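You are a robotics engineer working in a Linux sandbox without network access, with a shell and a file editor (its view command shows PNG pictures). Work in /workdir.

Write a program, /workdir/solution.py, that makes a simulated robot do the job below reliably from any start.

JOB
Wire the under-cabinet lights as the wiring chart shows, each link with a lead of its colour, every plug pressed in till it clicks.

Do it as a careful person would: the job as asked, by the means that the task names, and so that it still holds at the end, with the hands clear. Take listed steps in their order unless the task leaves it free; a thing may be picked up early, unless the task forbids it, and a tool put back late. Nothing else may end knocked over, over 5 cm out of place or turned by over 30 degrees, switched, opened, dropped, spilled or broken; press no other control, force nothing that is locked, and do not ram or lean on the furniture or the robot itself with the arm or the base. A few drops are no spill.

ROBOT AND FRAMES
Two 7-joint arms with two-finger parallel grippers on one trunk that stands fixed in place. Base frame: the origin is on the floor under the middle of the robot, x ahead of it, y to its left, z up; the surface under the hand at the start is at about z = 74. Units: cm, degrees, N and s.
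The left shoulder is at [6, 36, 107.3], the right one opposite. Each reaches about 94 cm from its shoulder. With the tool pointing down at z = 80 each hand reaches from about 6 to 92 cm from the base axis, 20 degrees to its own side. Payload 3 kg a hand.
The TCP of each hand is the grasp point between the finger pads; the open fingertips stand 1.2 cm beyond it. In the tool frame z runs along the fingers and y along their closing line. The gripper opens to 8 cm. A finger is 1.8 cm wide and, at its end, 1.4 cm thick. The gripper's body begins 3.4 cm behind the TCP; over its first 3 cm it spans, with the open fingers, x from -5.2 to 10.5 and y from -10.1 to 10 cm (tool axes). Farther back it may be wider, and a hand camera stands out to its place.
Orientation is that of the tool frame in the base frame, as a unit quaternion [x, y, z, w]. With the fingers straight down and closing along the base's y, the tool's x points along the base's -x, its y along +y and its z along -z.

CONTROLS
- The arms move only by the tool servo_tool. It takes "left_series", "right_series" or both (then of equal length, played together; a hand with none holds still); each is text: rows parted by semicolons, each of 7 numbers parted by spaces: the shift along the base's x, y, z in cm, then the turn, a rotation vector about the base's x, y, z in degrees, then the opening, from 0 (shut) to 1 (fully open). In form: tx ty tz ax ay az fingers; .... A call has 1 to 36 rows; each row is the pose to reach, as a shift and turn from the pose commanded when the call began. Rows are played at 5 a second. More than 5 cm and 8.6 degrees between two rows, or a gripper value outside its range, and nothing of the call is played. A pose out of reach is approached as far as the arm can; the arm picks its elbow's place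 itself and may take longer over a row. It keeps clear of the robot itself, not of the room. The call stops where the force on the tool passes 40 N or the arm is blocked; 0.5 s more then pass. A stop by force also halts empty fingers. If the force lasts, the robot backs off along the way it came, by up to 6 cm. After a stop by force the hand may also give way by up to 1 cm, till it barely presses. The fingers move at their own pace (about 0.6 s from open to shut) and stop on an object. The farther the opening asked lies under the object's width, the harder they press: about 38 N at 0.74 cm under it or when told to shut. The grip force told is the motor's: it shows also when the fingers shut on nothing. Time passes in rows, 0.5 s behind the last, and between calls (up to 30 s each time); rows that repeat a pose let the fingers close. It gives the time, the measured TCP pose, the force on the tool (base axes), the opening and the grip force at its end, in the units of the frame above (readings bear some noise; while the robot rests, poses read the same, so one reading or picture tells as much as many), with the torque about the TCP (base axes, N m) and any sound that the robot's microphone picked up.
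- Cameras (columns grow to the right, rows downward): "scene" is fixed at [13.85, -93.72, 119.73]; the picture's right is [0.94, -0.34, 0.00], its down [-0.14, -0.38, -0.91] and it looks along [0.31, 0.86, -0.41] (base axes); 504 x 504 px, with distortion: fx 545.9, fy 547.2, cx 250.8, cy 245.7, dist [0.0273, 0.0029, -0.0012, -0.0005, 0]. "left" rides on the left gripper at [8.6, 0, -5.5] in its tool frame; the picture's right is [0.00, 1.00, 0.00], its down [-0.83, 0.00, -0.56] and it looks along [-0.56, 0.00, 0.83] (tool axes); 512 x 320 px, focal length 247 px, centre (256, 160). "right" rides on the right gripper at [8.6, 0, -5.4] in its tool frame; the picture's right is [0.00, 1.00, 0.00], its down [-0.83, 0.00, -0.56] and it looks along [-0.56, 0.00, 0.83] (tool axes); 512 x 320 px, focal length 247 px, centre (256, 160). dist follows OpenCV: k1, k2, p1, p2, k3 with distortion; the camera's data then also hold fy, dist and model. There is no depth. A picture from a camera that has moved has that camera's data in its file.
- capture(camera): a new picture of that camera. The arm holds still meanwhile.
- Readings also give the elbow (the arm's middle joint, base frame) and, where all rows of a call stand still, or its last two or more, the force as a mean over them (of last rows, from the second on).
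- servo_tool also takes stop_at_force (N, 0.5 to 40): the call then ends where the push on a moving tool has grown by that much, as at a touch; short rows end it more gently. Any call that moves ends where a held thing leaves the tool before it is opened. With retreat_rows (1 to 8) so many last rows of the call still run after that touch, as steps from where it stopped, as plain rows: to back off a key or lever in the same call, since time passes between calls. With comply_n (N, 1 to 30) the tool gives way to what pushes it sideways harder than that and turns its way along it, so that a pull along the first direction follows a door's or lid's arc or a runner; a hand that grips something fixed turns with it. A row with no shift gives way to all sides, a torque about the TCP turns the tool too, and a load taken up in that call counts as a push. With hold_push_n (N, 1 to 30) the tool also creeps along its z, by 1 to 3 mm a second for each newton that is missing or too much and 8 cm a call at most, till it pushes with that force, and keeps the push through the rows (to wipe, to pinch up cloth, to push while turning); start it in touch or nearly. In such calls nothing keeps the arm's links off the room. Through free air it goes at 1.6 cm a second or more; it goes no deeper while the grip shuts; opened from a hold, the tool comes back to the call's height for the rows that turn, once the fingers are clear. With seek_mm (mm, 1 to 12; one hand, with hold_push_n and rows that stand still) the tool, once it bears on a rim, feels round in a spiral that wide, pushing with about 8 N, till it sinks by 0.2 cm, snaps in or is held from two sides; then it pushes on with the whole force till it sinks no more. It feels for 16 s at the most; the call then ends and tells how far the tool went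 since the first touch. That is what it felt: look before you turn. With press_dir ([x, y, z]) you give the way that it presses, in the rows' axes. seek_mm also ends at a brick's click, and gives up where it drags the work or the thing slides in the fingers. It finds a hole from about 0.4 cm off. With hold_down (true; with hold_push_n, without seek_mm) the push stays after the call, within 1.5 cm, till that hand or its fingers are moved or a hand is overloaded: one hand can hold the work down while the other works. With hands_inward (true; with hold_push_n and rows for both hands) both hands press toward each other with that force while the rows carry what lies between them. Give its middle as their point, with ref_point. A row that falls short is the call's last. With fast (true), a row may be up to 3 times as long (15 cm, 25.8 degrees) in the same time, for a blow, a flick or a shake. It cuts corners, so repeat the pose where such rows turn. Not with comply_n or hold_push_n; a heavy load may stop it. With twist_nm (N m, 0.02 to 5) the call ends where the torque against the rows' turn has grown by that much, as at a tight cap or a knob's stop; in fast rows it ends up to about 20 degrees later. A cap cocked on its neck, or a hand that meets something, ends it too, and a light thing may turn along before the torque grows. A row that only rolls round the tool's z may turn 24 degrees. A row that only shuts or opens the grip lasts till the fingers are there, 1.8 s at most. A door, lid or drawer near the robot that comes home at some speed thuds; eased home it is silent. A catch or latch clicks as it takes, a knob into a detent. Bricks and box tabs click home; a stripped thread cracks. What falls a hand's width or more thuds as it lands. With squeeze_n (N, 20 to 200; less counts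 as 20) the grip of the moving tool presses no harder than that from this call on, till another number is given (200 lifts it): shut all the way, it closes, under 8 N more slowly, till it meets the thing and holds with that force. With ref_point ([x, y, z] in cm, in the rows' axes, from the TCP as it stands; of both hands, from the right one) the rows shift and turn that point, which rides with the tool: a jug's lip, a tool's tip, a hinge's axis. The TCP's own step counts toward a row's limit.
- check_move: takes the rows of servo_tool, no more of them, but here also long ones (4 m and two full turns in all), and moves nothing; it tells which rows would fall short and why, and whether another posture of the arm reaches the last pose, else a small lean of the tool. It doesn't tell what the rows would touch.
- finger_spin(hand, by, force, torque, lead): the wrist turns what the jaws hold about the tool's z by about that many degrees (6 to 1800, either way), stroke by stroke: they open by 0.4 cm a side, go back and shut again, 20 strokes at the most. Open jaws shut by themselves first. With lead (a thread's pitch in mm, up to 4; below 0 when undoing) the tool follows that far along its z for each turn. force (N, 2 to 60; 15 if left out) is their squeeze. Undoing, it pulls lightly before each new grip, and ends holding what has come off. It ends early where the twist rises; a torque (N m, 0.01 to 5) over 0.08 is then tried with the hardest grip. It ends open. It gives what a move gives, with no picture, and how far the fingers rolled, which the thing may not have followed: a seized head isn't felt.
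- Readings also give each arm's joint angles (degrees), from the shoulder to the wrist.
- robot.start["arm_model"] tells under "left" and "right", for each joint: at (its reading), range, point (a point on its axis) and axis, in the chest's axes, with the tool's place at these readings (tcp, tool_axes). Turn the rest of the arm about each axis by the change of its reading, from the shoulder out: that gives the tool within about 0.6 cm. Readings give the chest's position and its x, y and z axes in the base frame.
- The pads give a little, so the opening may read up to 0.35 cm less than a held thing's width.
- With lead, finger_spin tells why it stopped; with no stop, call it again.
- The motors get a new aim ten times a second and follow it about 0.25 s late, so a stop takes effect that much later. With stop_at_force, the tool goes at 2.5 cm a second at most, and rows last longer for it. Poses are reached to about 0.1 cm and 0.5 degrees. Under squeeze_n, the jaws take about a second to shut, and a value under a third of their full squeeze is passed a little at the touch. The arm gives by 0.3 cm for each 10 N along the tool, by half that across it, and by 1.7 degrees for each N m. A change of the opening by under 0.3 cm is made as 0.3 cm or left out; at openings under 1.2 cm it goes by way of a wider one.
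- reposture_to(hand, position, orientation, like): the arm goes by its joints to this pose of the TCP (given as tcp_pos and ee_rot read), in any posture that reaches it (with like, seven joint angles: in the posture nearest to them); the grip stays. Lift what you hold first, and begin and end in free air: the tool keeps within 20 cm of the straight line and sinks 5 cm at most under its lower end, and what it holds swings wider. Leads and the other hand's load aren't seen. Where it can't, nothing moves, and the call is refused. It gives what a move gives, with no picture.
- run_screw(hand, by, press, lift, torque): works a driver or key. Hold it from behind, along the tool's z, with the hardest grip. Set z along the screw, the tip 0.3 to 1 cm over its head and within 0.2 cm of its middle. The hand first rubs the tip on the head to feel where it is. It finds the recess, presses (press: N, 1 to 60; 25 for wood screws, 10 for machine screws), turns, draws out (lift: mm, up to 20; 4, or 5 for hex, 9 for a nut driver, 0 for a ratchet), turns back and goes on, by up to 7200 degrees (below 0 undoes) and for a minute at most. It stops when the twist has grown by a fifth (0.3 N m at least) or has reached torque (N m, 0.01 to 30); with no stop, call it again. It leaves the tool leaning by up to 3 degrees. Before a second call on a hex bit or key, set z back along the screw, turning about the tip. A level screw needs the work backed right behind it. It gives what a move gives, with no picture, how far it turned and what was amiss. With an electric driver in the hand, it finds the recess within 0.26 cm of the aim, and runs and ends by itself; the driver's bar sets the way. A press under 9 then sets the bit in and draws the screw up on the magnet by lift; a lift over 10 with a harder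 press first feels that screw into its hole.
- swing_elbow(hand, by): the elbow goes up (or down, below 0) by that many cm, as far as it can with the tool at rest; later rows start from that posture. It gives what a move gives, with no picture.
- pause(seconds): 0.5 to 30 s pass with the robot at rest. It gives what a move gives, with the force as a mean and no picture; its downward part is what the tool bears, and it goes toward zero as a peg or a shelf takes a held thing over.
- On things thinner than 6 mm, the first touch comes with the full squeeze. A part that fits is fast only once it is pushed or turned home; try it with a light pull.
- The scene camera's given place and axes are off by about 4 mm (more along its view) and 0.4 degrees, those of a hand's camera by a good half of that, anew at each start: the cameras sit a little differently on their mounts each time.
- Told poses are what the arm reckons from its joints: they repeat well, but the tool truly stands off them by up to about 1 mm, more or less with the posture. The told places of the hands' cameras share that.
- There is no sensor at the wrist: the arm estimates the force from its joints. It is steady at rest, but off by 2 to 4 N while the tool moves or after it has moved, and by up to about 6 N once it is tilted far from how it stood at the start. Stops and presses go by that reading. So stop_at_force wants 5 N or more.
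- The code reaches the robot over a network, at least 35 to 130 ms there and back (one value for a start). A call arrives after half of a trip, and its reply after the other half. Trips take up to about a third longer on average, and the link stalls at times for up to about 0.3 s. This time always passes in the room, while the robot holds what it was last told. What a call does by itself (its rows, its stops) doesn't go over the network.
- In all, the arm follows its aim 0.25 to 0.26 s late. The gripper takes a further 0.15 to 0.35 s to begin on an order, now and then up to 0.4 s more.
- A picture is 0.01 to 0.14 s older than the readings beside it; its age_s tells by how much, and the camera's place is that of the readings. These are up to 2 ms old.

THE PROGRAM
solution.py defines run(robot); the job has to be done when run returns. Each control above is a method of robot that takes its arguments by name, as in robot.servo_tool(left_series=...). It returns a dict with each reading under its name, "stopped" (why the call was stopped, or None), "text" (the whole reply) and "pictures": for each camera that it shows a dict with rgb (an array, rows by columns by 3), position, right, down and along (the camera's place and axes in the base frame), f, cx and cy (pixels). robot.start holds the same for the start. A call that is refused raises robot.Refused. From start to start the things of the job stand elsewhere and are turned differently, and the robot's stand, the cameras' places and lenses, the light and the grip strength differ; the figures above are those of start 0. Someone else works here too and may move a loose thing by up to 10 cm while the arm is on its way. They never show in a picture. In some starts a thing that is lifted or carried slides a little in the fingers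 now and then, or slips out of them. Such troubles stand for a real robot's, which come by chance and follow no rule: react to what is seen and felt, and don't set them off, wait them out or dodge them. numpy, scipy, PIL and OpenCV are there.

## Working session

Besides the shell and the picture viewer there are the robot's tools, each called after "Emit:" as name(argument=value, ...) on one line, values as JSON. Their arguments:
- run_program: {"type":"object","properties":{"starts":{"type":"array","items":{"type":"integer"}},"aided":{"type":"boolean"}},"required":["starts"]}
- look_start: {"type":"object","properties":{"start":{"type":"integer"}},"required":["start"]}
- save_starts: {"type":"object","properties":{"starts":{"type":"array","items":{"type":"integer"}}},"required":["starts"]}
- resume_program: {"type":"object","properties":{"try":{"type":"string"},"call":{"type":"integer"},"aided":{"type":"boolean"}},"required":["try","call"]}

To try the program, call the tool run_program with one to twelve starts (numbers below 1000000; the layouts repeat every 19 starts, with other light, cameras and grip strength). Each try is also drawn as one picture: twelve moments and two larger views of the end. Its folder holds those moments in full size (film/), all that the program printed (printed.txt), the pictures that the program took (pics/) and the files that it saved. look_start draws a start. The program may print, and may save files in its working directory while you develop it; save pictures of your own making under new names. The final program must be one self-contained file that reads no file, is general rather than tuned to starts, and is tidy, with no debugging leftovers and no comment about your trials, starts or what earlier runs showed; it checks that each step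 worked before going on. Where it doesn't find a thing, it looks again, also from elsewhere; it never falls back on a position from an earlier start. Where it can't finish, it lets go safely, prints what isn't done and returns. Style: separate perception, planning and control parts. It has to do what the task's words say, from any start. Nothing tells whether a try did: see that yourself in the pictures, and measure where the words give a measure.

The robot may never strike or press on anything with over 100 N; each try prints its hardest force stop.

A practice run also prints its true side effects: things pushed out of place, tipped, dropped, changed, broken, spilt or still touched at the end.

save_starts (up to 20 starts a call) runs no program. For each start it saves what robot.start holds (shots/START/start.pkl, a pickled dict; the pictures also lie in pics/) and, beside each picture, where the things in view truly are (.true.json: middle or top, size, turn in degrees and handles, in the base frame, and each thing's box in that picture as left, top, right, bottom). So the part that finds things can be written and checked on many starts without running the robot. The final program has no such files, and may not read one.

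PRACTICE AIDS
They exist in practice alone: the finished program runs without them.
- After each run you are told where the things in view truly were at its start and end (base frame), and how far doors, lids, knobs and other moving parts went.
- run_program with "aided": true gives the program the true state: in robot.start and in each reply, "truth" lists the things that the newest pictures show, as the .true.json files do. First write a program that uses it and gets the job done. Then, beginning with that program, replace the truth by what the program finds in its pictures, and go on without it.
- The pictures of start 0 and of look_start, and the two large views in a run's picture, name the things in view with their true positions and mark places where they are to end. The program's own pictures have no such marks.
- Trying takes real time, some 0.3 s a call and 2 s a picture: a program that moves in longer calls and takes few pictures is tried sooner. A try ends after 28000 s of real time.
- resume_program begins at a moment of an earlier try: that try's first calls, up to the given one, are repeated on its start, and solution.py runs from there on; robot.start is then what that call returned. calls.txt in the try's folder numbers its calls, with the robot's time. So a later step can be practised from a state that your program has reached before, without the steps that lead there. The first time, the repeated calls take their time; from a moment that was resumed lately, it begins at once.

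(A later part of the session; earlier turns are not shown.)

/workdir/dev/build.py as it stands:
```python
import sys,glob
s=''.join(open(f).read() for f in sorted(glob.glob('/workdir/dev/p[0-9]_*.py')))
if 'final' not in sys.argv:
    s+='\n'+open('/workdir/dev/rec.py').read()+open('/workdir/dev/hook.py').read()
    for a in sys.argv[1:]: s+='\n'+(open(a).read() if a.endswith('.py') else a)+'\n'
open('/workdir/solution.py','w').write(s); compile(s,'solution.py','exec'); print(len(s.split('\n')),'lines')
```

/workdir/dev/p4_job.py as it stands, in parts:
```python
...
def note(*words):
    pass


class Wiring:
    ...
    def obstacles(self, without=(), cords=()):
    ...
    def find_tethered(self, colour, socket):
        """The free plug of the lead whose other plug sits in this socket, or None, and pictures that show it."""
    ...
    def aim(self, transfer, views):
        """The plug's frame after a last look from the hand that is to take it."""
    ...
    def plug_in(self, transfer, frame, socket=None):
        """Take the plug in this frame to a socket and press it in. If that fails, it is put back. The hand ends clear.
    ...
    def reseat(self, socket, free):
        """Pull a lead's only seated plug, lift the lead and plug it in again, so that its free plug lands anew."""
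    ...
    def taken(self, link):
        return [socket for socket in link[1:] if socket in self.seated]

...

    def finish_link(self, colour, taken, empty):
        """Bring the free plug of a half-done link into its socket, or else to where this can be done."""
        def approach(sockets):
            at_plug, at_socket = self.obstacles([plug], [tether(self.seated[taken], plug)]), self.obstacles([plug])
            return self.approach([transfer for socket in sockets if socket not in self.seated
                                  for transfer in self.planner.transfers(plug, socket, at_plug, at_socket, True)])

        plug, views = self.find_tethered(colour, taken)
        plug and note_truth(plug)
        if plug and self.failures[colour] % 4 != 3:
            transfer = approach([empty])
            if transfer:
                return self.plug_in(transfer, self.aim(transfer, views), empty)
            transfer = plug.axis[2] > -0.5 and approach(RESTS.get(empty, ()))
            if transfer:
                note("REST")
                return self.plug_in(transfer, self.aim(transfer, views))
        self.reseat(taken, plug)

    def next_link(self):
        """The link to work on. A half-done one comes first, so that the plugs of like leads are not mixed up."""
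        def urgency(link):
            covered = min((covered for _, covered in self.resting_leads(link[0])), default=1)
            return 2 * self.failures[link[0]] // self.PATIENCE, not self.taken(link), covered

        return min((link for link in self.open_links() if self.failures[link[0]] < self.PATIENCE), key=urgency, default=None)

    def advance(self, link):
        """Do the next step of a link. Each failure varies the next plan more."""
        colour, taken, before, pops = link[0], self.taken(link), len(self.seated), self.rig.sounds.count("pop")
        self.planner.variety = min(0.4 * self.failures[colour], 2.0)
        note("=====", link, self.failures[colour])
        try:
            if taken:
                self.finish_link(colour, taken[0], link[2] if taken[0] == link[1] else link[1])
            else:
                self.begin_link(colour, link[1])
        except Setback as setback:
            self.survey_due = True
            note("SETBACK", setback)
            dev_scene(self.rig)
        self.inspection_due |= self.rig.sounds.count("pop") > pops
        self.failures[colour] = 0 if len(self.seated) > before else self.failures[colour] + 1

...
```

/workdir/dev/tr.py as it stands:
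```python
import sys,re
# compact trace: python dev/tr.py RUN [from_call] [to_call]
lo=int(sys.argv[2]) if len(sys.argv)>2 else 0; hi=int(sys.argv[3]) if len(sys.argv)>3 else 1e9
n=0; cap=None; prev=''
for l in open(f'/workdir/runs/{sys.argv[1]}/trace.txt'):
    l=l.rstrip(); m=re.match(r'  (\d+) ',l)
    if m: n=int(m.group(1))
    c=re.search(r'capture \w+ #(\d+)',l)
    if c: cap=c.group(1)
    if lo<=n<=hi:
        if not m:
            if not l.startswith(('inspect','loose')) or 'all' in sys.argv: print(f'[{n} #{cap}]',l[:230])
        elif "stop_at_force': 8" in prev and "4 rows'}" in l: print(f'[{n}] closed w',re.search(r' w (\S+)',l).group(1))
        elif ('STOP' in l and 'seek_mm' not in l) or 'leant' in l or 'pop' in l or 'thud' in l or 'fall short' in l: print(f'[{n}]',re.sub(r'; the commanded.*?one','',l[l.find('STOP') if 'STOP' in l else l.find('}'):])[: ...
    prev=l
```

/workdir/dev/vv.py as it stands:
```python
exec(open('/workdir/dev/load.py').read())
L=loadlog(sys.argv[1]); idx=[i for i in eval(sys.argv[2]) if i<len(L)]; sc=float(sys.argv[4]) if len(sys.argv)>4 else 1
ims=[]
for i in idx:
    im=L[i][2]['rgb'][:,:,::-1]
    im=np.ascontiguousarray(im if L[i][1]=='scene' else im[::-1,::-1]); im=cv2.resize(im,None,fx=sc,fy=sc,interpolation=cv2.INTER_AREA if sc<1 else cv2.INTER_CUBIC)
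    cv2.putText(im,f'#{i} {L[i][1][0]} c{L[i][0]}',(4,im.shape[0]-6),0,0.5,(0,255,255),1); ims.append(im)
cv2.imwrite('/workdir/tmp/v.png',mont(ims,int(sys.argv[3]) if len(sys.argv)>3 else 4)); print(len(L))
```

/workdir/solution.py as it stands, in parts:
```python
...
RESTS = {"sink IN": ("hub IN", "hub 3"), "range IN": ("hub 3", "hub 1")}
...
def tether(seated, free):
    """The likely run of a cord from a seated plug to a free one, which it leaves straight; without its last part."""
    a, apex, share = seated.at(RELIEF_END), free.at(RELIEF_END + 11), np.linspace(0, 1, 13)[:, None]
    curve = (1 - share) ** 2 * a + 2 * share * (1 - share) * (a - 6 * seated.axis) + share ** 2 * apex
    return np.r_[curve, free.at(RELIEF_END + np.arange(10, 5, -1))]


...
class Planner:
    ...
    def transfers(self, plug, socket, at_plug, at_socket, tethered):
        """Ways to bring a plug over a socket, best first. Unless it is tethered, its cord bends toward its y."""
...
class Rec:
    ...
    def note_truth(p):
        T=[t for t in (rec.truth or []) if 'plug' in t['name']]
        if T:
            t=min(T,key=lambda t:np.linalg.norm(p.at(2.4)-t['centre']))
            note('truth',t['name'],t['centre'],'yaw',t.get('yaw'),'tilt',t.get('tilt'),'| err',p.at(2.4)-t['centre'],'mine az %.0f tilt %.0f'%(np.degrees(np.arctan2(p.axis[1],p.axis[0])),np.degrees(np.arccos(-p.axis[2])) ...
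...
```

```bash
cd /workdir && python dev/tr.py 033_start104 0 75 | grep -vE "closed w|hover|STOP stopped" | cut -c1-200; python dev/vv.py 033_start104 "[1,3,4,5,6,7,8,9,10,11,12,13]" 4 0.7
```

```text
[0 #None] ===== ('white', 'hub 1', 'sink IN') 4
[11 #3] free [([-7.1, 1.7, 0.9], [0.06, 1.0, -0.01], -14, 0.99)]
[11 #3] truth white barrel plug [43.0, 7.6, 74.9] yaw -3.0 tilt 91 | err [-0.07 -0.1   0.04] mine az 87 tilt 89
[14 #3] transfer left 8.02 slant -75 offset -0.93 droll 0 grasp z [ 0.01  0.25 -0.97] end z [ 0.97  0.   -0.26] 15 goal y [ 0. -1.  0.]
[15 #3] REST
[16 #4] truth white barrel plug [43.0, 7.6, 74.9] yaw -3.0 tilt 91 | err [ 0.01 -0.06 -0.26] mine az 88 tilt 90
[17 #4]     near [43.1, 7.7, 74.8] yaw -6.0 tilt 90 in tool [-0.26 -0.1   3.94]
[18 #4]     near [42.5, 9.6, 74.6] yaw -12.0 tilt 90 in tool [-2.38  0.68  1.66]
[19 #4]     near [43.3, 9.6, 74.7] yaw -7.0 tilt 90 in tool [-2.47 -0.13  1.59]
[20 #4]     near [43.3, 10.0, 74.6] yaw -17.0 tilt 90 in tool [-2.8  -0.11  1.79]
[22 #4] SETBACK the fingers hold no plug
[23 #5] ===== ('white', 'hub 1', 'sink IN') 5
[33 #9] free [([-7.1, 4.1, 0.9], [0.28, 0.96, -0.0], -17, 0.99), ([2.4, 1.7, 8.5], [-0.74, -0.01, 0.67], -9, 0.72), ([12.2, -0.2, 3.2], [0.29, -0.31, -0.9], 10, 0.67), ([4.1, -7.2, 10.4], [-0.8, 0.01,
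[33 #9] truth white barrel plug [43.0, 10.1, 74.8] yaw -16.0 tilt 91 | err [-0.09 -0.22  0.11] mine az 74 tilt 90
[37 #9] transfer right 8.59 slant -75 offset -0.93 droll 0 grasp z [ 0.07  0.24 -0.97] end z [ 0.97  0.   -0.26] 14 goal y [ 0. -1.  0.]
[38 #9] REST
[39 #10] truth white barrel plug [43.0, 10.1, 74.8] yaw -16.0 tilt 91 | err [-0.02 -0.18 -0.16] mine az 74 tilt 90
[40 #10]     near [43.1, 10.0, 74.8] yaw -16.0 tilt 92 in tool [-0.22 -0.1   3.89]
[41 #10]     near [43.2, 10.3, 74.6] yaw -17.0 tilt 90 in tool [-0.85 -0.09  1.28]
[42 #10]     near [43.1, 10.4, 74.7] yaw -16.0 tilt 90 in tool [-0.94  0.02  1.22]
[43 #10]     near [43.1, 10.3, 76.6] yaw -16.0 tilt 90 in tool [-0.83 -0.05  1.23]
[44 #10]     near [53.9, -0.8, 82.2] yaw 90.0 tilt 0 in tool [-0.82  0.04  1.23]
[45 #11]     near [53.9, -0.8, 82.2] yaw 90.0 tilt 0 in tool [-0.82  0.04  1.23]
[46 #11]     near [53.9, 3.4, 79.9] yaw 40.0 tilt 1 in tool [-1.39 -4.29  1.39]
[46 #11]     near [53.9, -0.9, 80.3] yaw 90.0 tilt 2 in tool [-0.89 -0.    1.29]
[46 #11] seek 0.0 [-0.06 -0.17 -1.84] turned 1.9 w 1.21 True False
[47 #11]     near [53.9, 3.4, 79.9] yaw 40.0 tilt 1 in tool [-1.39 -4.29  1.39]
[47 #11]     near [53.9, -0.9, 80.3] yaw 90.0 tilt 2 in tool [-0.89 -0.    1.29]
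[49 #11] ===== ('white', 'hub 1', 'sink IN') 6
[59 #15] free [([3.9, -6.8, 6.1], [0.01, 0.03, -1.0], -18, 0.88)]
[59 #15] truth white barrel plug [53.9, -0.9, 80.3] yaw 90.0 tilt 2 | err [ 0.05  0.   -0.14] mine az 78 tilt 1
[62 #15] transfer right 2.54 slant 34 offset 0.93 droll 90 grasp z [ 0.52  0.23 -0.82] end z [ 0.55 -0.1  -0.83] 68 goal y [-0.98  0.17  0.  ]
[64 #16] truth white barrel plug [53.9, -0.9, 80.3] yaw 90.0 tilt 2 | err [0.   0.04 0.02] mine az -38 tilt 1
[65 #16]     near [53.9, -0.9, 80.3] yaw 90.0 tilt 2 in tool [-1.77 -0.08  3.8 ]
[66 #16]     near [53.9, 3.4, 79.9] yaw 40.0 tilt 1 in tool [-1.37  4.01  2.37]
[66 #16]     near [53.9, -0.9, 80.3] yaw 90.0 tilt 2 in tool [-0.27  0.    1.2 ]
[67 #16]     near [53.9, 3.4, 79.9] yaw 40.0 tilt 1 in tool [-1.38  3.93  2.37]
[67 #16]     near [53.8, -0.8, 80.3] yaw 112.0 tilt 1 in tool [-0.23  0.05  1.15]
[68 #16]     near [53.9, -1.0, 82.3] yaw 112.0 tilt 1 in tool [-0.28 -0.05  1.16]
[69 #16]     near [61.8, 12.9, 81.9] yaw 81.0 tilt 1 in tool [-0.33  0.02  1.13]
[70 #17]     near [61.8, 12.9, 81.9] yaw 81.0 tilt 1 in tool [-0.33  0.02  1.13]
[71 #17]     near [61.9, 13.1, 79.3] yaw 81.0 tilt 3 in tool [-0.3   0.03  1.11]
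[71 #17] seek 0.0 [ 0.13  0.2  -2.61] turned 2.2 w 1.22 True True
[72 #17]     near [61.9, 13.1, 79.3] yaw 81.0 tilt 3 in tool [-0.29  0.04  1.12]
[73 #17]     near [61.9, 13.1, 79.3] yaw 81.0 tilt 3 in tool [-0.12  0.2   1.17]
[74 #17]     near [61.9, 12.9, 79.3] yaw 81.0 tilt 2 in tool [-0.15 -0.01  1.22]
[75 #17]     near [61.9, 13.0, 79.2] yaw 81.0 tilt 1 in tool [-0.12  0.01  1.28]
[75 #17] regrip [ 0.03  0.13 -0.07] 1
38
```

View /workdir/tmp/v.png

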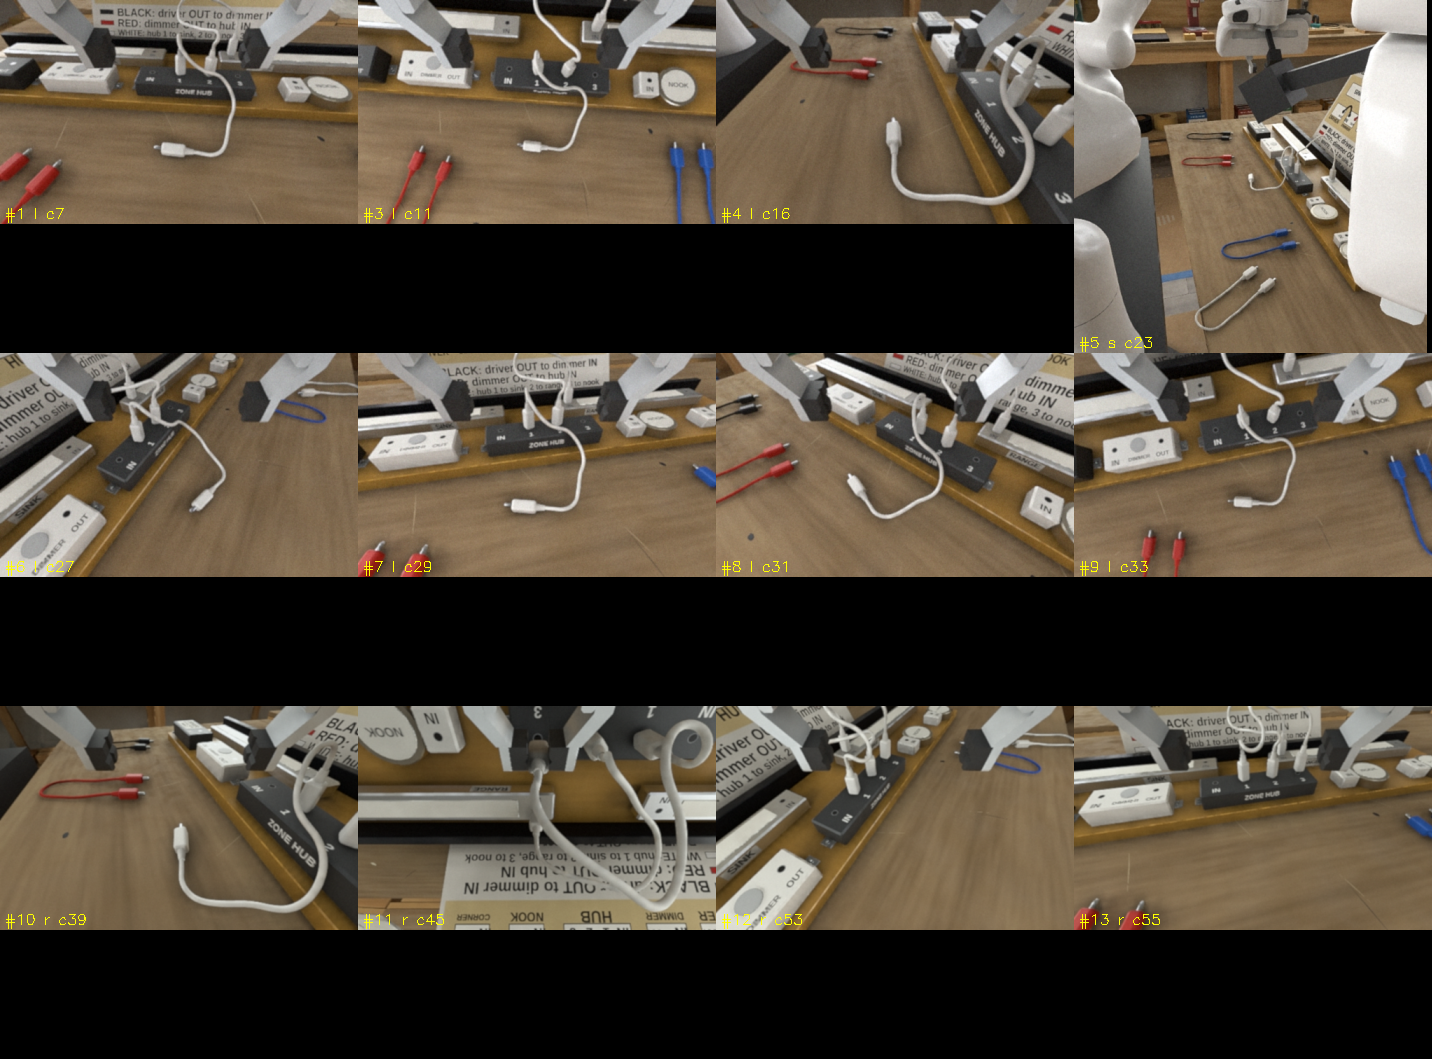

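```bash
cd /workdir && python - <<'E'
j=open('dev/p4_job.py').read()
old=j[j.index("    def finish_link("):j.index("    def next_link(")]
new='''    def finish_link(self, colour, taken, empty, rests):
        """Bring the free plug of a half-done link into its socket, if need be by way of a rest, or let it land anew."""
        def approach(sockets):
            at_plug, at_socket = self.obstacles([plug], [tether(self.seated[taken], plug)]), self.obstacles([plug])
            return self.approach([transfer for socket in sockets if socket not in self.seated
                                  for transfer in self.planner.transfers(plug, socket, at_plug, at_socket, True)])

        plug, views = self.find_tethered(colour, taken)
        plug and note_truth(plug)
        if plug and self.failures[colour] % 4 != 3:
            transfer = approach([empty])
            if transfer:
                return self.plug_in(transfer, self.aim(transfer, views), empty)
            transfer = approach(rests)
            if transfer:
                note("REST")
                self.plug_in(transfer, self.aim(transfer, views))
                return self.finish_link(colour, taken, empty, ())
        self.reseat(taken, plug)

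'''
j=j.replace(old,new)
j=j.replace('''                self.finish_link(colour, taken[0], link[2] if taken[0] == link[1] else link[1])
''','''                empty = link[2] if taken[0] == link[1] else link[1]
                self.finish_link(colour, taken[0], empty, RESTS.get(empty, ()))
''')
open('dev/p4_job.py','w').write(j)
E
python dev/build.py "Wiring.STEPS=5" && sed -i 's/transfer = approach(\[empty\])/transfer = (not rests or self.failures[colour]) and approach([empty])/' solution.py && grep -n "approach(\[empty" solution.py
```

```text
1753 lines
1640:            transfer = (not rests or self.failures[colour]) and approach([empty])
```

Emit:
run_program(starts=[114,115,116,117,118,120], aided=true)

```text
start 114: the program ran to its end; ended at 485 s after 215 calls; force stops 0; side effects: none; picture: runs/034_start114/film.png
truly, at the start (base frame, cm): black link lead middle [31.7, 18.5, 74.3]; black barrel plug middle [37.2, 25.3, 74.6], turned -54.0 degrees; black barrel plug middle [39.8, 21.6, 74.6], turned -54.0 degrees; red link lead middle [30.0, 6.7, 74.3]; red barrel plug middle [38.6, 7.8, 74.6], turned -97.0 degrees; red barrel plug middle [38.1, 3.4, 74.6], turned -97.0 degrees; white link lead middle [31.4, -2.5, 74.3]; white barrel plug middle [39.8, -5.0, 74.6], turned -121.0 degrees; white barrel plug middle [37.5, -8.8, 74.6], turned -121.0 degrees; white link lead middle [35.5, -18.9, 74.3]; white barrel plug middle [44.0, -16.8, 74.6], turned -91.0 degrees; white barrel plug middle [43.9, -21.3, 74.6], turned -91.0 degrees; white link lead middle [34.2, -43.2, 74.3]; white barrel plug middle [43.0, -42.8, 74.6], turned -102.0 degrees; white barrel plug middle [42.0, -47.2, 74.6], turned -102.0 degrees; blue link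 lead middle [38.9, -32.1, 74.3]
truly, at the end (base frame, cm): black link lead middle [31.7, 18.5, 74.3]; black barrel plug middle [37.2, 25.3, 74.6], turned -54.0 degrees; black barrel plug middle [39.8, 21.6, 74.6], turned -54.0 degrees; red link lead middle [30.0, 6.7, 74.3]; red barrel plug middle [38.6, 7.8, 74.6], turned -97.0 degrees; red barrel plug middle [38.1, 3.4, 74.6], turned -97.0 degrees; white link lead middle [58.2, -1.6, 82.1]; white barrel plug middle [61.9, -2.0, 79.2], turned 90.0 degrees; white barrel plug middle [53.8, -7.4, 79.9], turned 31.0 degrees; white link lead middle [57.4, -17.3, 83.6]; white barrel plug middle [61.8, -16.0, 79.3], turned 90.0 degrees; white barrel plug middle [53.9, -11.6, 79.8], turned -19.0 degrees; white link lead middle [54.0, -9.0, 83.6]; white barrel plug middle [53.9, -15.8, 79.8], turned 140.0 degrees; white barrel plug middle [48.0, -9.4, 75.6], turned 96.0 degrees; blue link lead middle [38.8, -31.2, 74.3]
Not done: the white link between hub 3 and nook IN.
Not done: the red link between dimmer OUT and hub IN.
Not done: the black link between driver OUT and dimmer IN.
Not done: the blue link between corner IN and range OUT.

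start 115: the program ran to its end; ended at 488 s after 223 calls; force stops 0; side effects: none; picture: runs/034_start115/film.png
truly, at the start (base frame, cm): black link lead middle [43.3, 40.5, 74.3]; black barrel plug middle [51.8, 38.2, 74.6], turned -120.0 degrees; black barrel plug middle [49.5, 34.3, 74.6], turned -120.0 degrees; red link lead middle [40.3, 23.2, 74.3]; red barrel plug middle [49.0, 22.8, 74.6], turned -108.0 degrees; red barrel plug middle [47.6, 18.5, 74.6], turned -108.0 degrees; white link lead middle [41.1, 3.6, 74.3]; white barrel plug middle [46.5, 10.5, 74.6], turned -53.0 degrees; white barrel plug middle [49.2, 6.9, 74.6], turned -53.0 degrees; white link lead middle [39.7, -4.8, 74.3]; white barrel plug middle [47.9, -2.3, 74.6], turned -85.0 degrees; white barrel plug middle [48.3, -6.8, 74.6], turned -85.0 degrees; white link lead middle [37.4, -27.5, 74.3]; white barrel plug middle [45.0, -23.3, 74.6], turned -76.0 degrees; white barrel plug middle [46.1, -27.7, 74.6], turned -76.0 degrees; blue link lead middle [30.6, -11.8, 74.3]
truly, at the end (base frame, cm): black link lead middle [43.3, 40.5, 74.3]; black barrel plug middle [51.8, 38.2, 74.6], turned -120.0 degrees; black barrel plug middle [49.5, 34.3, 74.6], turned -120.0 degrees; red link lead middle [57.6, 26.3, 83.4]; red barrel plug middle [58.9, 19.7, 79.8], turned 151.0 degrees; red barrel plug middle [51.5, 24.5, 75.6], turned 112.0 degrees; white link lead middle [63.5, -1.7, 81.9]; white barrel plug middle [58.8, 3.4, 79.9], turned 159.0 degrees; white barrel plug middle [66.9, -1.0, 79.2], turned 79.0 degrees; white link lead middle [39.7, -4.6, 74.3]; white barrel plug middle [47.9, -2.3, 74.6], turned -85.0 degrees; white barrel plug middle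 [48.4, -6.7, 74.6], turned -89.0 degrees; white link lead middle [64.7, 7.5, 83.3]; white barrel plug middle [66.9, 13.0, 79.2], turned 81.0 degrees; white barrel plug middle [58.9, 7.6, 79.8], turned -19.0 degrees; blue link lead middle [30.6, -11.8, 74.3]
Not done: the white link between hub 3 and nook IN.
Not done: the red link between dimmer OUT and hub IN.
Not done: the black link between driver OUT and dimmer IN.
Not done: the blue link between corner IN and range OUT.

start 116: the program ran to its end; ended at 537 s after 263 calls; force stops 6, the hardest at 62 N; side effects: ul white3 lead is still touched; picture: runs/034_start116/film.png
truly, at the start (base frame, cm): black link lead middle [33.5, 29.3, 74.3]; black barrel plug middle [42.2, 28.7, 74.6], turned -109.0 degrees; black barrel plug middle [40.7, 24.4, 74.6], turned -109.0 degrees; red link lead middle [41.1, 11.1, 74.3]; red barrel plug middle [49.2, 14.3, 74.6], turned -83.0 degrees; red barrel plug middle [49.8, 9.9, 74.6], turned -83.0 degrees; white link lead middle [40.8, 3.3, 74.3]; white barrel plug middle [49.5, 2.9, 74.6], turned -107.0 degrees; white barrel plug middle [48.2, -1.4, 74.6], turned -107.0 degrees; white link lead middle [49.1, -6.0, 74.3]; white barrel plug middle [57.5, -3.6, 74.6], turned -89.0 degrees; white barrel plug middle [57.6, -8.1, 74.6], turned -89.0 degrees; white link lead middle [39.0, -33.4, 74.3]; white barrel plug middle [46.4, -28.6, 74.6], turned -72.0 degrees; white barrel plug middle [47.8, -32.9, 74.6], turned -72.0 degrees; blue link lead middle [36.0, -16.9, 74.3]
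truly, at the end (base frame, cm): black link lead middle [33.5, 29.3, 74.3]; black barrel plug middle [42.2, 28.7, 74.6], turned -109.0 degrees; black barrel plug middle [40.7, 24.4, 74.6], turned -109.0 degrees; red link lead middle [41.1, 11.1, 74.3]; red barrel plug middle [49.2, 14.3, 74.6], turned -83.0 degrees; red barrel plug middle [49.8, 9.9, 74.6], turned -83.0 degrees; white link lead middle [68.1, 3.1, 81.8]; white barrel plug middle [71.9, 3.0, 79.2], turned 71.0 degrees; white barrel plug middle [63.9, -2.4, 79.8], turned 30.0 degrees; white link lead middle [64.0, -11.7, 86.2]; white barrel plug middle [71.7, -11.1, 79.4], turned 87.0 degrees; white barrel plug middle [63.8, -6.8, 80.0], turned -23.0 degrees; white link lead middle [39.0, -33.4, 74.3]; white barrel plug middle [46.4, -28.6, 74.6], turned -72.0 degrees; white barrel plug middle [47.8, -32.9, 74.6], turned -72.0 degrees; blue link lead middle [36.0, -16.9, 74.3]
the right hand cannot rise
Not done: the white link between hub 3 and nook IN.
Not done: the red link between dimmer OUT and hub IN.
Not done: the black link between driver OUT and dimmer IN.
Not done: the blue link between corner IN and range OUT.

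start 117: the program ran to its end; ended at 471 s after 205 calls; force stops 0; side effects: none; picture: runs/034_start117/film.png
truly, at the start (base frame, cm): black link lead middle [39.9, 33.9, 74.3]; black barrel plug middle [48.7, 33.9, 74.6], turned -105.0 degrees; black barrel plug middle [47.5, 29.6, 74.6], turned -105.0 degrees; red link lead middle [45.5, 22.8, 74.3]; red barrel plug middle [54.2, 22.7, 74.6], turned -105.0 degrees; red barrel plug middle [53.0, 18.3, 74.6], turned -105.0 degrees; white link lead middle [50.8, 8.2, 74.3]; white barrel plug middle [59.1, 10.9, 74.6], turned -87.0 degrees; white barrel plug middle [59.3, 6.4, 74.6], turned -87.0 degrees; white link lead middle [51.1, -12.1, 74.3]; white barrel plug middle [58.0, -6.8, 74.6], turned -67.0 degrees; white barrel plug middle [59.7, -10.9, 74.6], turned -67.0 degrees; white link lead middle [43.6, -24.8, 74.3]; white barrel plug middle [52.2, -23.0, 74.6], turned -93.0 degrees; white barrel plug middle [51.9, -27.5, 74.6], turned -93.0 degrees; blue link lead middle [50.3, -21.3, 74.3]
truly, at the end (base frame, cm): black link lead middle [39.9, 33.9, 74.3]; black barrel plug middle [48.7, 33.9, 74.6], turned -105.0 degrees; black barrel plug middle [47.5, 29.6, 74.6], turned -105.0 degrees; red link lead middle [45.5, 22.8, 74.3]; red barrel plug middle [54.2, 22.7, 74.6], turned -105.0 degrees; red barrel plug middle [53.0, 18.3, 74.6], turned -105.0 degrees; white link lead middle [74.6, 2.7, 83.1]; white barrel plug middle [76.9, 8.0, 79.2], turned 81.0 degrees; white barrel plug middle [68.8, 2.7, 79.9], turned 30.0 degrees; white link lead middle [74.0, -6.1, 81.5]; white barrel plug middle [76.9, -6.0, 79.2], turned 79.0 degrees; white barrel plug middle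 [68.9, -1.7, 79.9], turned 29.0 degrees; white link lead middle [68.9, 1.0, 83.5]; white barrel plug middle [68.9, -5.8, 79.8], turned 140.0 degrees; white barrel plug middle [62.7, 0.4, 75.6], turned 101.0 degrees; blue link lead middle [50.2, -21.0, 74.3]
Not done: the white link between hub 3 and nook IN.
Not done: the red link between dimmer OUT and hub IN.
Not done: the black link between driver OUT and dimmer IN.
Not done: the blue link between corner IN and range OUT.

start 118: the program ran to its end; ended at 488 s after 213 calls; force stops 2, the hardest at 60 N; side effects: none; picture: runs/034_start118/film.png
truly, at the start (base frame, cm): black link lead middle [51.8, 34.7, 74.3]; black barrel plug middle [60.5, 35.4, 74.6], turned -100.0 degrees; black barrel plug middle [59.7, 31.0, 74.6], turned -100.0 degrees; red link lead middle [52.3, 15.1, 74.5]; red barrel plug middle [61.0, 17.2, 74.6], turned -91.0 degrees; red barrel plug middle [60.5, 12.1, 74.7], turned -94.0 degrees; white link lead middle [53.1, 10.1, 74.3]; white barrel plug middle [61.5, 7.6, 74.6], turned -121.0 degrees; white barrel plug middle [59.1, 3.8, 74.6], turned -122.0 degrees; white link lead middle [50.7, -11.6, 74.3]; white barrel plug middle [59.4, -10.5, 74.6], turned -97.0 degrees; white barrel plug middle [58.8, -14.9, 74.6], turned -97.0 degrees; white link lead middle [44.9, -41.8, 74.3]; white barrel plug middle [50.6, -35.2, 74.6], turned -56.0 degrees; white barrel plug middle [53.1, -39.0, 74.6], turned -56.0 degrees; blue link lead middle [50.8, -25.0, 74.3]
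truly, at the end (base frame, cm): black link lead middle [51.8, 34.7, 74.3]; black barrel plug middle [60.5, 35.4, 74.6], turned -100.0 degrees; black barrel plug middle [59.7, 31.0, 74.6], turned -100.0 degrees; red link lead middle [67.7, 16.3, 83.6]; red barrel plug middle [68.9, 9.7, 79.8], turned 150.0 degrees; red barrel plug middle [61.9, 14.7, 75.6], turned 109.0 degrees; white link lead middle [53.1, 10.1, 74.3]; white barrel plug middle [61.5, 7.6, 74.6], turned -121.0 degrees; white barrel plug middle [59.1, 3.8, 74.6], turned -122.0 degrees; white link lead middle [74.6, -5.8, 83.7]; white barrel plug middle [76.9, -11.0, 79.2], turned 101.0 degrees; white barrel plug middle [68.8, -6.7, 79.9], turned 30.0 degrees; white link lead middle [72.4, 3.5, 83.2]; white barrel plug middle [76.9, 3.0, 79.2], turned 81.0 degrees; white barrel plug middle [68.9, -2.4, 79.8], turned 40.0 degrees; blue link lead middle [50.8, -24.8, 74.3]
Not done: the white link between hub 3 and nook IN.
Not done: the red link between dimmer OUT and hub IN.
Not done: the black link between driver OUT and dimmer IN.
Not done: the blue link between corner IN and range OUT.

start 120: the program ran to its end; ended at 486 s after 224 calls; force stops 0; side effects: none; picture: runs/034_start120/film.png
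truly, at the start (base frame, cm): black link lead middle [27.3, 38.7, 74.3]; black barrel plug middle [34.5, 43.6, 74.6], turned -70.0 degrees; black barrel plug middle [36.0, 39.5, 74.6], turned -70.0 degrees; red link lead middle [38.3, 35.9, 74.3]; red barrel plug middle [46.6, 38.8, 74.6], turned -85.0 degrees; red barrel plug middle [46.7, 34.3, 74.6], turned -86.0 degrees; white link lead middle [36.8, 23.6, 74.3]; white barrel plug middle [45.4, 24.7, 74.6], turned -97.0 degrees; white barrel plug middle [44.9, 20.3, 74.6], turned -97.0 degrees; white link lead middle [39.2, 7.4, 74.3]; white barrel plug middle [47.6, 9.5, 74.6], turned -90.0 degrees; white barrel plug middle [47.6, 5.0, 74.6], turned -90.0 degrees; white link lead middle [34.1, -28.5, 74.3]; white barrel plug middle [39.9, -22.0, 74.6], turned -57.0 degrees; white barrel plug middle [42.4, -25.7, 74.6], turned -57.0 degrees; blue link lead middle [34.4, -2.5, 74.3]
truly, at the end (base frame, cm): black link lead middle [27.3, 38.7, 74.3]; red link lead middle [38.3, 35.9, 74.3]; red barrel plug middle [46.6, 38.8, 74.6], turned -85.0 degrees; red barrel plug middle [46.7, 34.3, 74.6], turned -86.0 degrees; white link lead middle [59.6, 12.8, 83.1]; white barrel plug middle [61.9, 18.0, 79.2], turned 80.0 degrees; white barrel plug middle [53.8, 12.7, 79.9], turned 40.0 degrees; white link lead middle [59.9, 4.8, 81.4]; white barrel plug middle [62.0, 4.0, 79.5], turned 80.0 degrees; white barrel plug middle [53.9, 8.4, 79.8], turned 40.0 degrees; white link lead middle [53.3, 11.3, 83.6]; white barrel plug middle [53.9, 4.2, 79.8], turned 151.0 degrees; white barrel plug middle [46.9, 11.5, 75.6], turned 96.0 degrees; blue link lead middle [34.4, -2.4, 74.3]; leg socket middle [30.5, -62.6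, 76.3], turned -90.0 degrees; leg socket middle [39.3, -62.6, 76.3], turned -90.0 degrees
Not done: the white link between hub 3 and nook IN.
Not done: the red link between dimmer OUT and hub IN.
Not done: the black link between driver OUT and dimmer IN.
Not done: the blue link between corner IN and range OUT.
```

```bash
cd /workdir && python dev/tr.py 034_start116 | grep -v "near \[" | grep -vE "closed w|hover|^\[[0-9]+ #[0-9]+\] free" | cut -c1-200 | tail -50; echo; python dev/tr.py 034_start118 | grep -v "near \[" | grep -vE "closed w|hover|^\[[0-9]+ #[0-9]+\] free|as much as was" | cut -c1-200 | head -50
```

```text
[42 #12] seek 0.0 [ 0.05 -0.02 -2.9 ] turned 1.4 w 1.23 True True
[46] STOP stopped in row 14 (left hand): the force on the tool changed by as much as was asked; the commanded pose now lies on the row's line, as far along as the tool got
[46 #12] regrip [ 0.05 -0.01 -0.07] 1
[49 #12] ===== ('white', 'hub 2', 'range IN') 0
[59 #16] truth white barrel plug [54.2, -8.8, 76.0] yaw 38.0 tilt 34 | err [-0.04  0.31  0.04] mine az 120 tilt 24
[63 #16] transfer right 0.52 slant 50 offset 0.93 droll 180 grasp z [ 0.28 -0.33 -0.9 ] end z [ 0.72 -0.26 -0.64] 137 goal y [-0.34 -0.94  0.  ]
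[64 #16] REST
[65 #17] truth white barrel plug [54.2, -8.8, 76.0] yaw 38.0 tilt 34 | err [-0.09  0.22  0.14] mine az 118 tilt 27
[72 #18] seek 0.0 [-0.22 -0.17 -2.22] turned 1.5 w 1.22 True False
[85 #22] truth white barrel plug [64.1, -2.5, 80.5] yaw 66.0 tilt 5 | err [-0.1  -0.07 -0.01] mine az 154 tilt 7
[89 #22] transfer left 1.89 slant 34 offset 0.93 droll 180 grasp z [ 0.35 -0.29 -0.89] end z [ 0.56  0.   -0.83] 68 goal y [-0. -1.  0.]
[91 #23] truth white barrel plug [64.1, -2.5, 80.5] yaw 66.0 tilt 5 | err [-0.04 -0.06 -0.02] mine az 154 tilt 7
[98 #24] seek 0.0 [-0.06 -0.21 -2.82] turned 1.3 w 1.23 True True
[102] STOP stopped in row 20 (left hand): the force on the tool changed by as much as was asked; the commanded pose now lies on the row's line, as far along as the tool got
[102 #24] regrip [ 0.07 -0.21 -0.09] 2
[105 #24] ===== ('white', 'hub 1', 'sink IN') 0
[108] } right hand would fall short: row 10, 11, 12 (row 10: joint 7 at its end (1 is at the shoulder); short by 0.2 cm and 18.0 degrees; another posture of the arm reaches the
[110] } right hand would fall short: row 10, 11, 12 (row 10: joint 7 at its end (1 is at the shoulder); short by 0.1 cm and 12.0 degrees; another posture of the arm reaches the
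[112] } right hand would fall short: row 10, 11, 12 (row 10: joint 7 at its end (1 is at the shoulder); short by 0.1 cm and 11.0 degrees; another posture of the arm reaches the
[114 #24] transfer right 2.54 slant -58 offset -0.93 droll 0 grasp z [ 0.51 -0.13 -0.85] end z [ 0.55 -0.65 -0.53] 98 goal y [-0.77 -0.64  0.  ]
[116 #25] truth white barrel plug [48.2, -1.4, 74.6] yaw -107.0 tilt 90 | err [-0.18 -0.03  0.07] mine az -17 tilt 90
[124 #26] seek 0.0 [-0.21 -0.05 -2.86] turned 2.2 w 1.22 True True
[128] STOP stopped in row 12 (right hand): the force on the tool changed by as much as was asked; the commanded pose now lies on the row's line, as far along as the tool got
[128 #26] regrip [-0.07 -0.11  0.01] 3
[131 #26] ===== ('white', 'hub 1', 'sink IN') 0
[141 #30] truth white barrel plug [58.4, -7.4, 75.6] yaw 74.0 tilt 50 | err [ 0.07 -0.09 -0.09] mine az 135 tilt 51
[145 #30] transfer left 1.41 slant 50 offset 0.93 droll 90 grasp z [ 0.19  0.3  -0.94] end z [ 0.77  0.   -0.64] 135 goal y [-1.  0.  0.]
[146 #30] REST
[147 #31] truth white barrel plug [58.4, -7.4, 75.6] yaw 74.0 tilt 50 | err [ 0.04 -0.03  0.05] mine az 135 tilt 51
[154 #32] seek 0.0 [-0.07 -0.11 -2.36] turned 0.9 w 1.24 True False
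[179 #40] RESEAT [-0.77 -0.64  0.  ]
[183 #40] transfer left 1.11 slant 50 offset 0.93 droll 180 grasp z [ 0.49 -0.59 -0.64] end z [ 0.38 -0.66 -0.64] 62 goal y [-0.87 -0.5   0.  ]
[188] } t=391/520 [63.3, -1.62, 82.52] w 1.24 F [-1.9, -0.6, -1.1] q [-97, -56, 127, 110, 136, 41, -111]  heard: pop
[191 #41] seek 0.0 [-0.14  0.01 -2.82] turned 2.5 w 1.23 True True
[195] STOP stopped in row 14 (left hand): the force on the tool changed by as much as was asked; the commanded pose now lies on the row's line, as far along as the tool got
[195 #41] regrip [-0.07 -0.08 -0.06] 4
[216 #47] ===== ('white', 'hub 1', 'sink IN') 1
[238 #55] truth white barrel plug [63.7, -10.8, 80.3] yaw 89.0 tilt 4 | err [0.03 0.09 0.16] mine az -17 tilt 4
[241 #55] transfer right 2.31 slant 34 offset 0.93 droll 0 grasp z [ 0.06  0.54 -0.84] end z [ 0.19  0.53 -0.83] 62 goal y [-0.94  0.34  0.  ]
[243 #56] truth white barrel plug [63.7, -10.8, 80.3] yaw 89.0 tilt 4 | err [ 0.12  0.02 -0.34] mine az 2 tilt 4
[250 #57] seek 0.0 [-0.19 -0.12 -3.25] turned 2.8 w 1.23 True True
[254] STOP stopped in row 17 (right hand): the force on the tool changed by as much as was asked; the commanded pose now lies on the row's line, as far along as the tool got
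[254 #57] regrip [-0.01  0.11 -0.11] 5
[257] STOP stopped in row 5 (right hand): the force on the tool passed its limit at 49 N (the readings are from after the stop)
[258] STOP stopped in row 3 (right hand): the force on the tool passed its limit at 49 N (the readings are from after the stop)
[259] STOP stopped in row 3 (right hand): the force on the tool passed its limit at 58 N (the readings are from after the stop)
[259 #57] SETBACK the right hand cannot rise
[261] STOP stopped in row 3 (right hand): the force on the tool passed its limit at 60 N (the readings are from after the stop)
[262] STOP stopped in row 2 (right hand): the force on the tool passed its limit at 56 N (the readings are from after the stop)
[263] STOP stopped in row 2 (right hand): the force on the tool passed its limit at 62 N (the readings are from after the stop)

[30 #9] board [65.12 -3.95 73.99 -0.13] 22 22 {'left': array([-0.06, -0.2 , -0.26, -0.13,  0.05, -0.  ]), 'right': array([-0.04,  0.09, -0.01, -0.03,  0.06, -0.05])}
[30 #9] ===== ('white', 'hub 2', 'range IN') 0
[33 #9] transfer left 2.16 slant 40 offset 0.93 droll 180 grasp z [ 0.76 -0.07 -0.64] end z [ 0.32 -0.56 -0.77] 89 goal y [-0.87 -0.5   0.  ]
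[35 #10] truth white barrel plug [58.8, -14.9, 74.6] yaw -97.0 tilt 90 | err [0.1  0.19 0.04] mine az -7 tilt 90
[43 #11] seek 0.0 [-0.08 -0.15 -3.01] turned 1.6 w 1.26 True True
[47] STOP stopped in row 21 (left hand): the force on the tool passed its limit at 40 N (the readings are from after the stop)
[47 #11] regrip [-0.03 -0.19 -1.1 ] 1
[50 #11] ===== ('white', 'hub 2', 'range IN') 0
[61 #15] truth white barrel plug [61.6, -11.1, 75.6] yaw 66.0 tilt 51 | err [ 0.15  0.03 -0.  ] mine az 134 tilt 51
[65 #15] transfer left 0.9 slant 50 offset 0.93 droll 180 grasp z [ 0.22  0.34 -0.91] end z [ 0.75  0.13 -0.64] 132 goal y [ 0.17 -0.98  0.  ]
[66 #15] REST
[67 #16] truth white barrel plug [61.6, -11.1, 75.6] yaw 66.0 tilt 51 | err [0.13 0.06 0.05] mine az 134 tilt 52
[74 #17] seek 0.0 [-0.11  0.12 -2.19] turned 1.3 w 1.26 True False
[88 #21] truth white barrel plug [68.8, -10.7, 80.3] yaw 99.0 tilt 3 | err [0.07 0.06 0.08] mine az -67 tilt 2
[91 #21] transfer right 1.68 slant 34 offset 0.93 droll 180 grasp z [ 0.5   0.24 -0.83] end z [ 0.55  0.1  -0.83] 52 goal y [ 0.17 -0.98  0.  ]
[93 #22] truth white barrel plug [68.8, -10.7, 80.3] yaw 99.0 tilt 3 | err [0.05 0.06 0.17] mine az -50 tilt 3
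[100 #23] seek 0.0 [-0.13 -0.08 -2.72] turned 2.4 w 1.26 True True
[104 #23] regrip [ 0.02 -0.07 -0.43] 2
[107 #23] ===== ('white', 'hub 1', 'sink IN') 0
[109 #23] transfer right 2.31 slant 40 offset 0.93 droll 180 grasp z [ 0.64  0.42 -0.64] end z [ 0.41 -0.49 -0.77] 26 goal y [-0.77 -0.64  0.  ]
[111 #24] truth white barrel plug [53.1, -39.0, 74.6] yaw -56.0 tilt 90 | err [ 0.09 -0.04  0.04] mine az 34 tilt 90
[118 #25] seek 0.0 [-0.16 -0.07 -2.86] turned 2.0 w 1.26 True True
[122 #25] regrip [-0.07 -0.16 -0.63] 3
[125 #25] ===== ('white', 'hub 1', 'sink IN') 0
[135 #29] truth white barrel plug [61.3, -9.0, 75.6] yaw 84.0 tilt 52 | err [ 0.18  0.02 -0.04] mine az 156 tilt 53
[139 #29] transfer left 0.65 slant 50 offset 0.93 droll 180 grasp z [ 0.01  0.19 -0.98] end z [ 0.75  0.13 -0.64] 116 goal y [ 0.17 -0.98  0.  ]
[140 #29] REST
[141 #30] truth white barrel plug [61.3, -9.0, 75.6] yaw 84.0 tilt 52 | err [ 0.18  0.03 -0.01] mine az 156 tilt 53
[148 #31] seek 0.0 [ 0.19 -0.11 -2.35] turned 1.8 w 1.22 True False
[173 #38] truth white barrel plug [69.0, -10.9, 80.2] yaw 99.0 tilt 3 | err [0.04 0.18 0.18] mine az 168 tilt 2
[176 #38] transfer left 1.79 slant 34 offset 0.93 droll 180 grasp z [ 0.52  0.08 -0.85] end z [ 0.55 -0.1  -0.83] 61 goal y [-0.17 -0.98  0.  ]
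[178 #39] truth white barrel plug [69.0, -10.9, 80.2] yaw 99.0 tilt 3 | err [0.02 0.09 0.52] mine az 126 tilt 6
[185 #40] seek 0.0 [-0.09  0.15 -2.21] turned 1.3 w 1.22 True True
[189] STOP stopped in row 19 (left hand): the force on the tool passed its limit at 60 N (the readings are from after the stop)
[189 #40] regrip [ 0.14  0.11 -0.3 ] 4
[192 #40] ===== ('red', 'dimmer OUT', 'hub IN') 0
[195 #40] transfer right 2.68 slant 40 offset 0.93 droll 0 grasp z [ 0.77  0.01 -0.64] end z [ 0.32  0.56 -0.77] 88 goal y [-0.87  0.5   0.  ]
[197 #41] truth red barrel plug [61.0, 17.2, 74.6] yaw -91.0 tilt 90 | err [-0.07 -0.07  0.04] mine az -1 tilt 90
[205 #42] seek 0.0 [-0.33 -0.06 -2.86] turned 2.1 w 1.26 True True
[209 #42] regrip [-0.16  0.25 -0.32] 5
```

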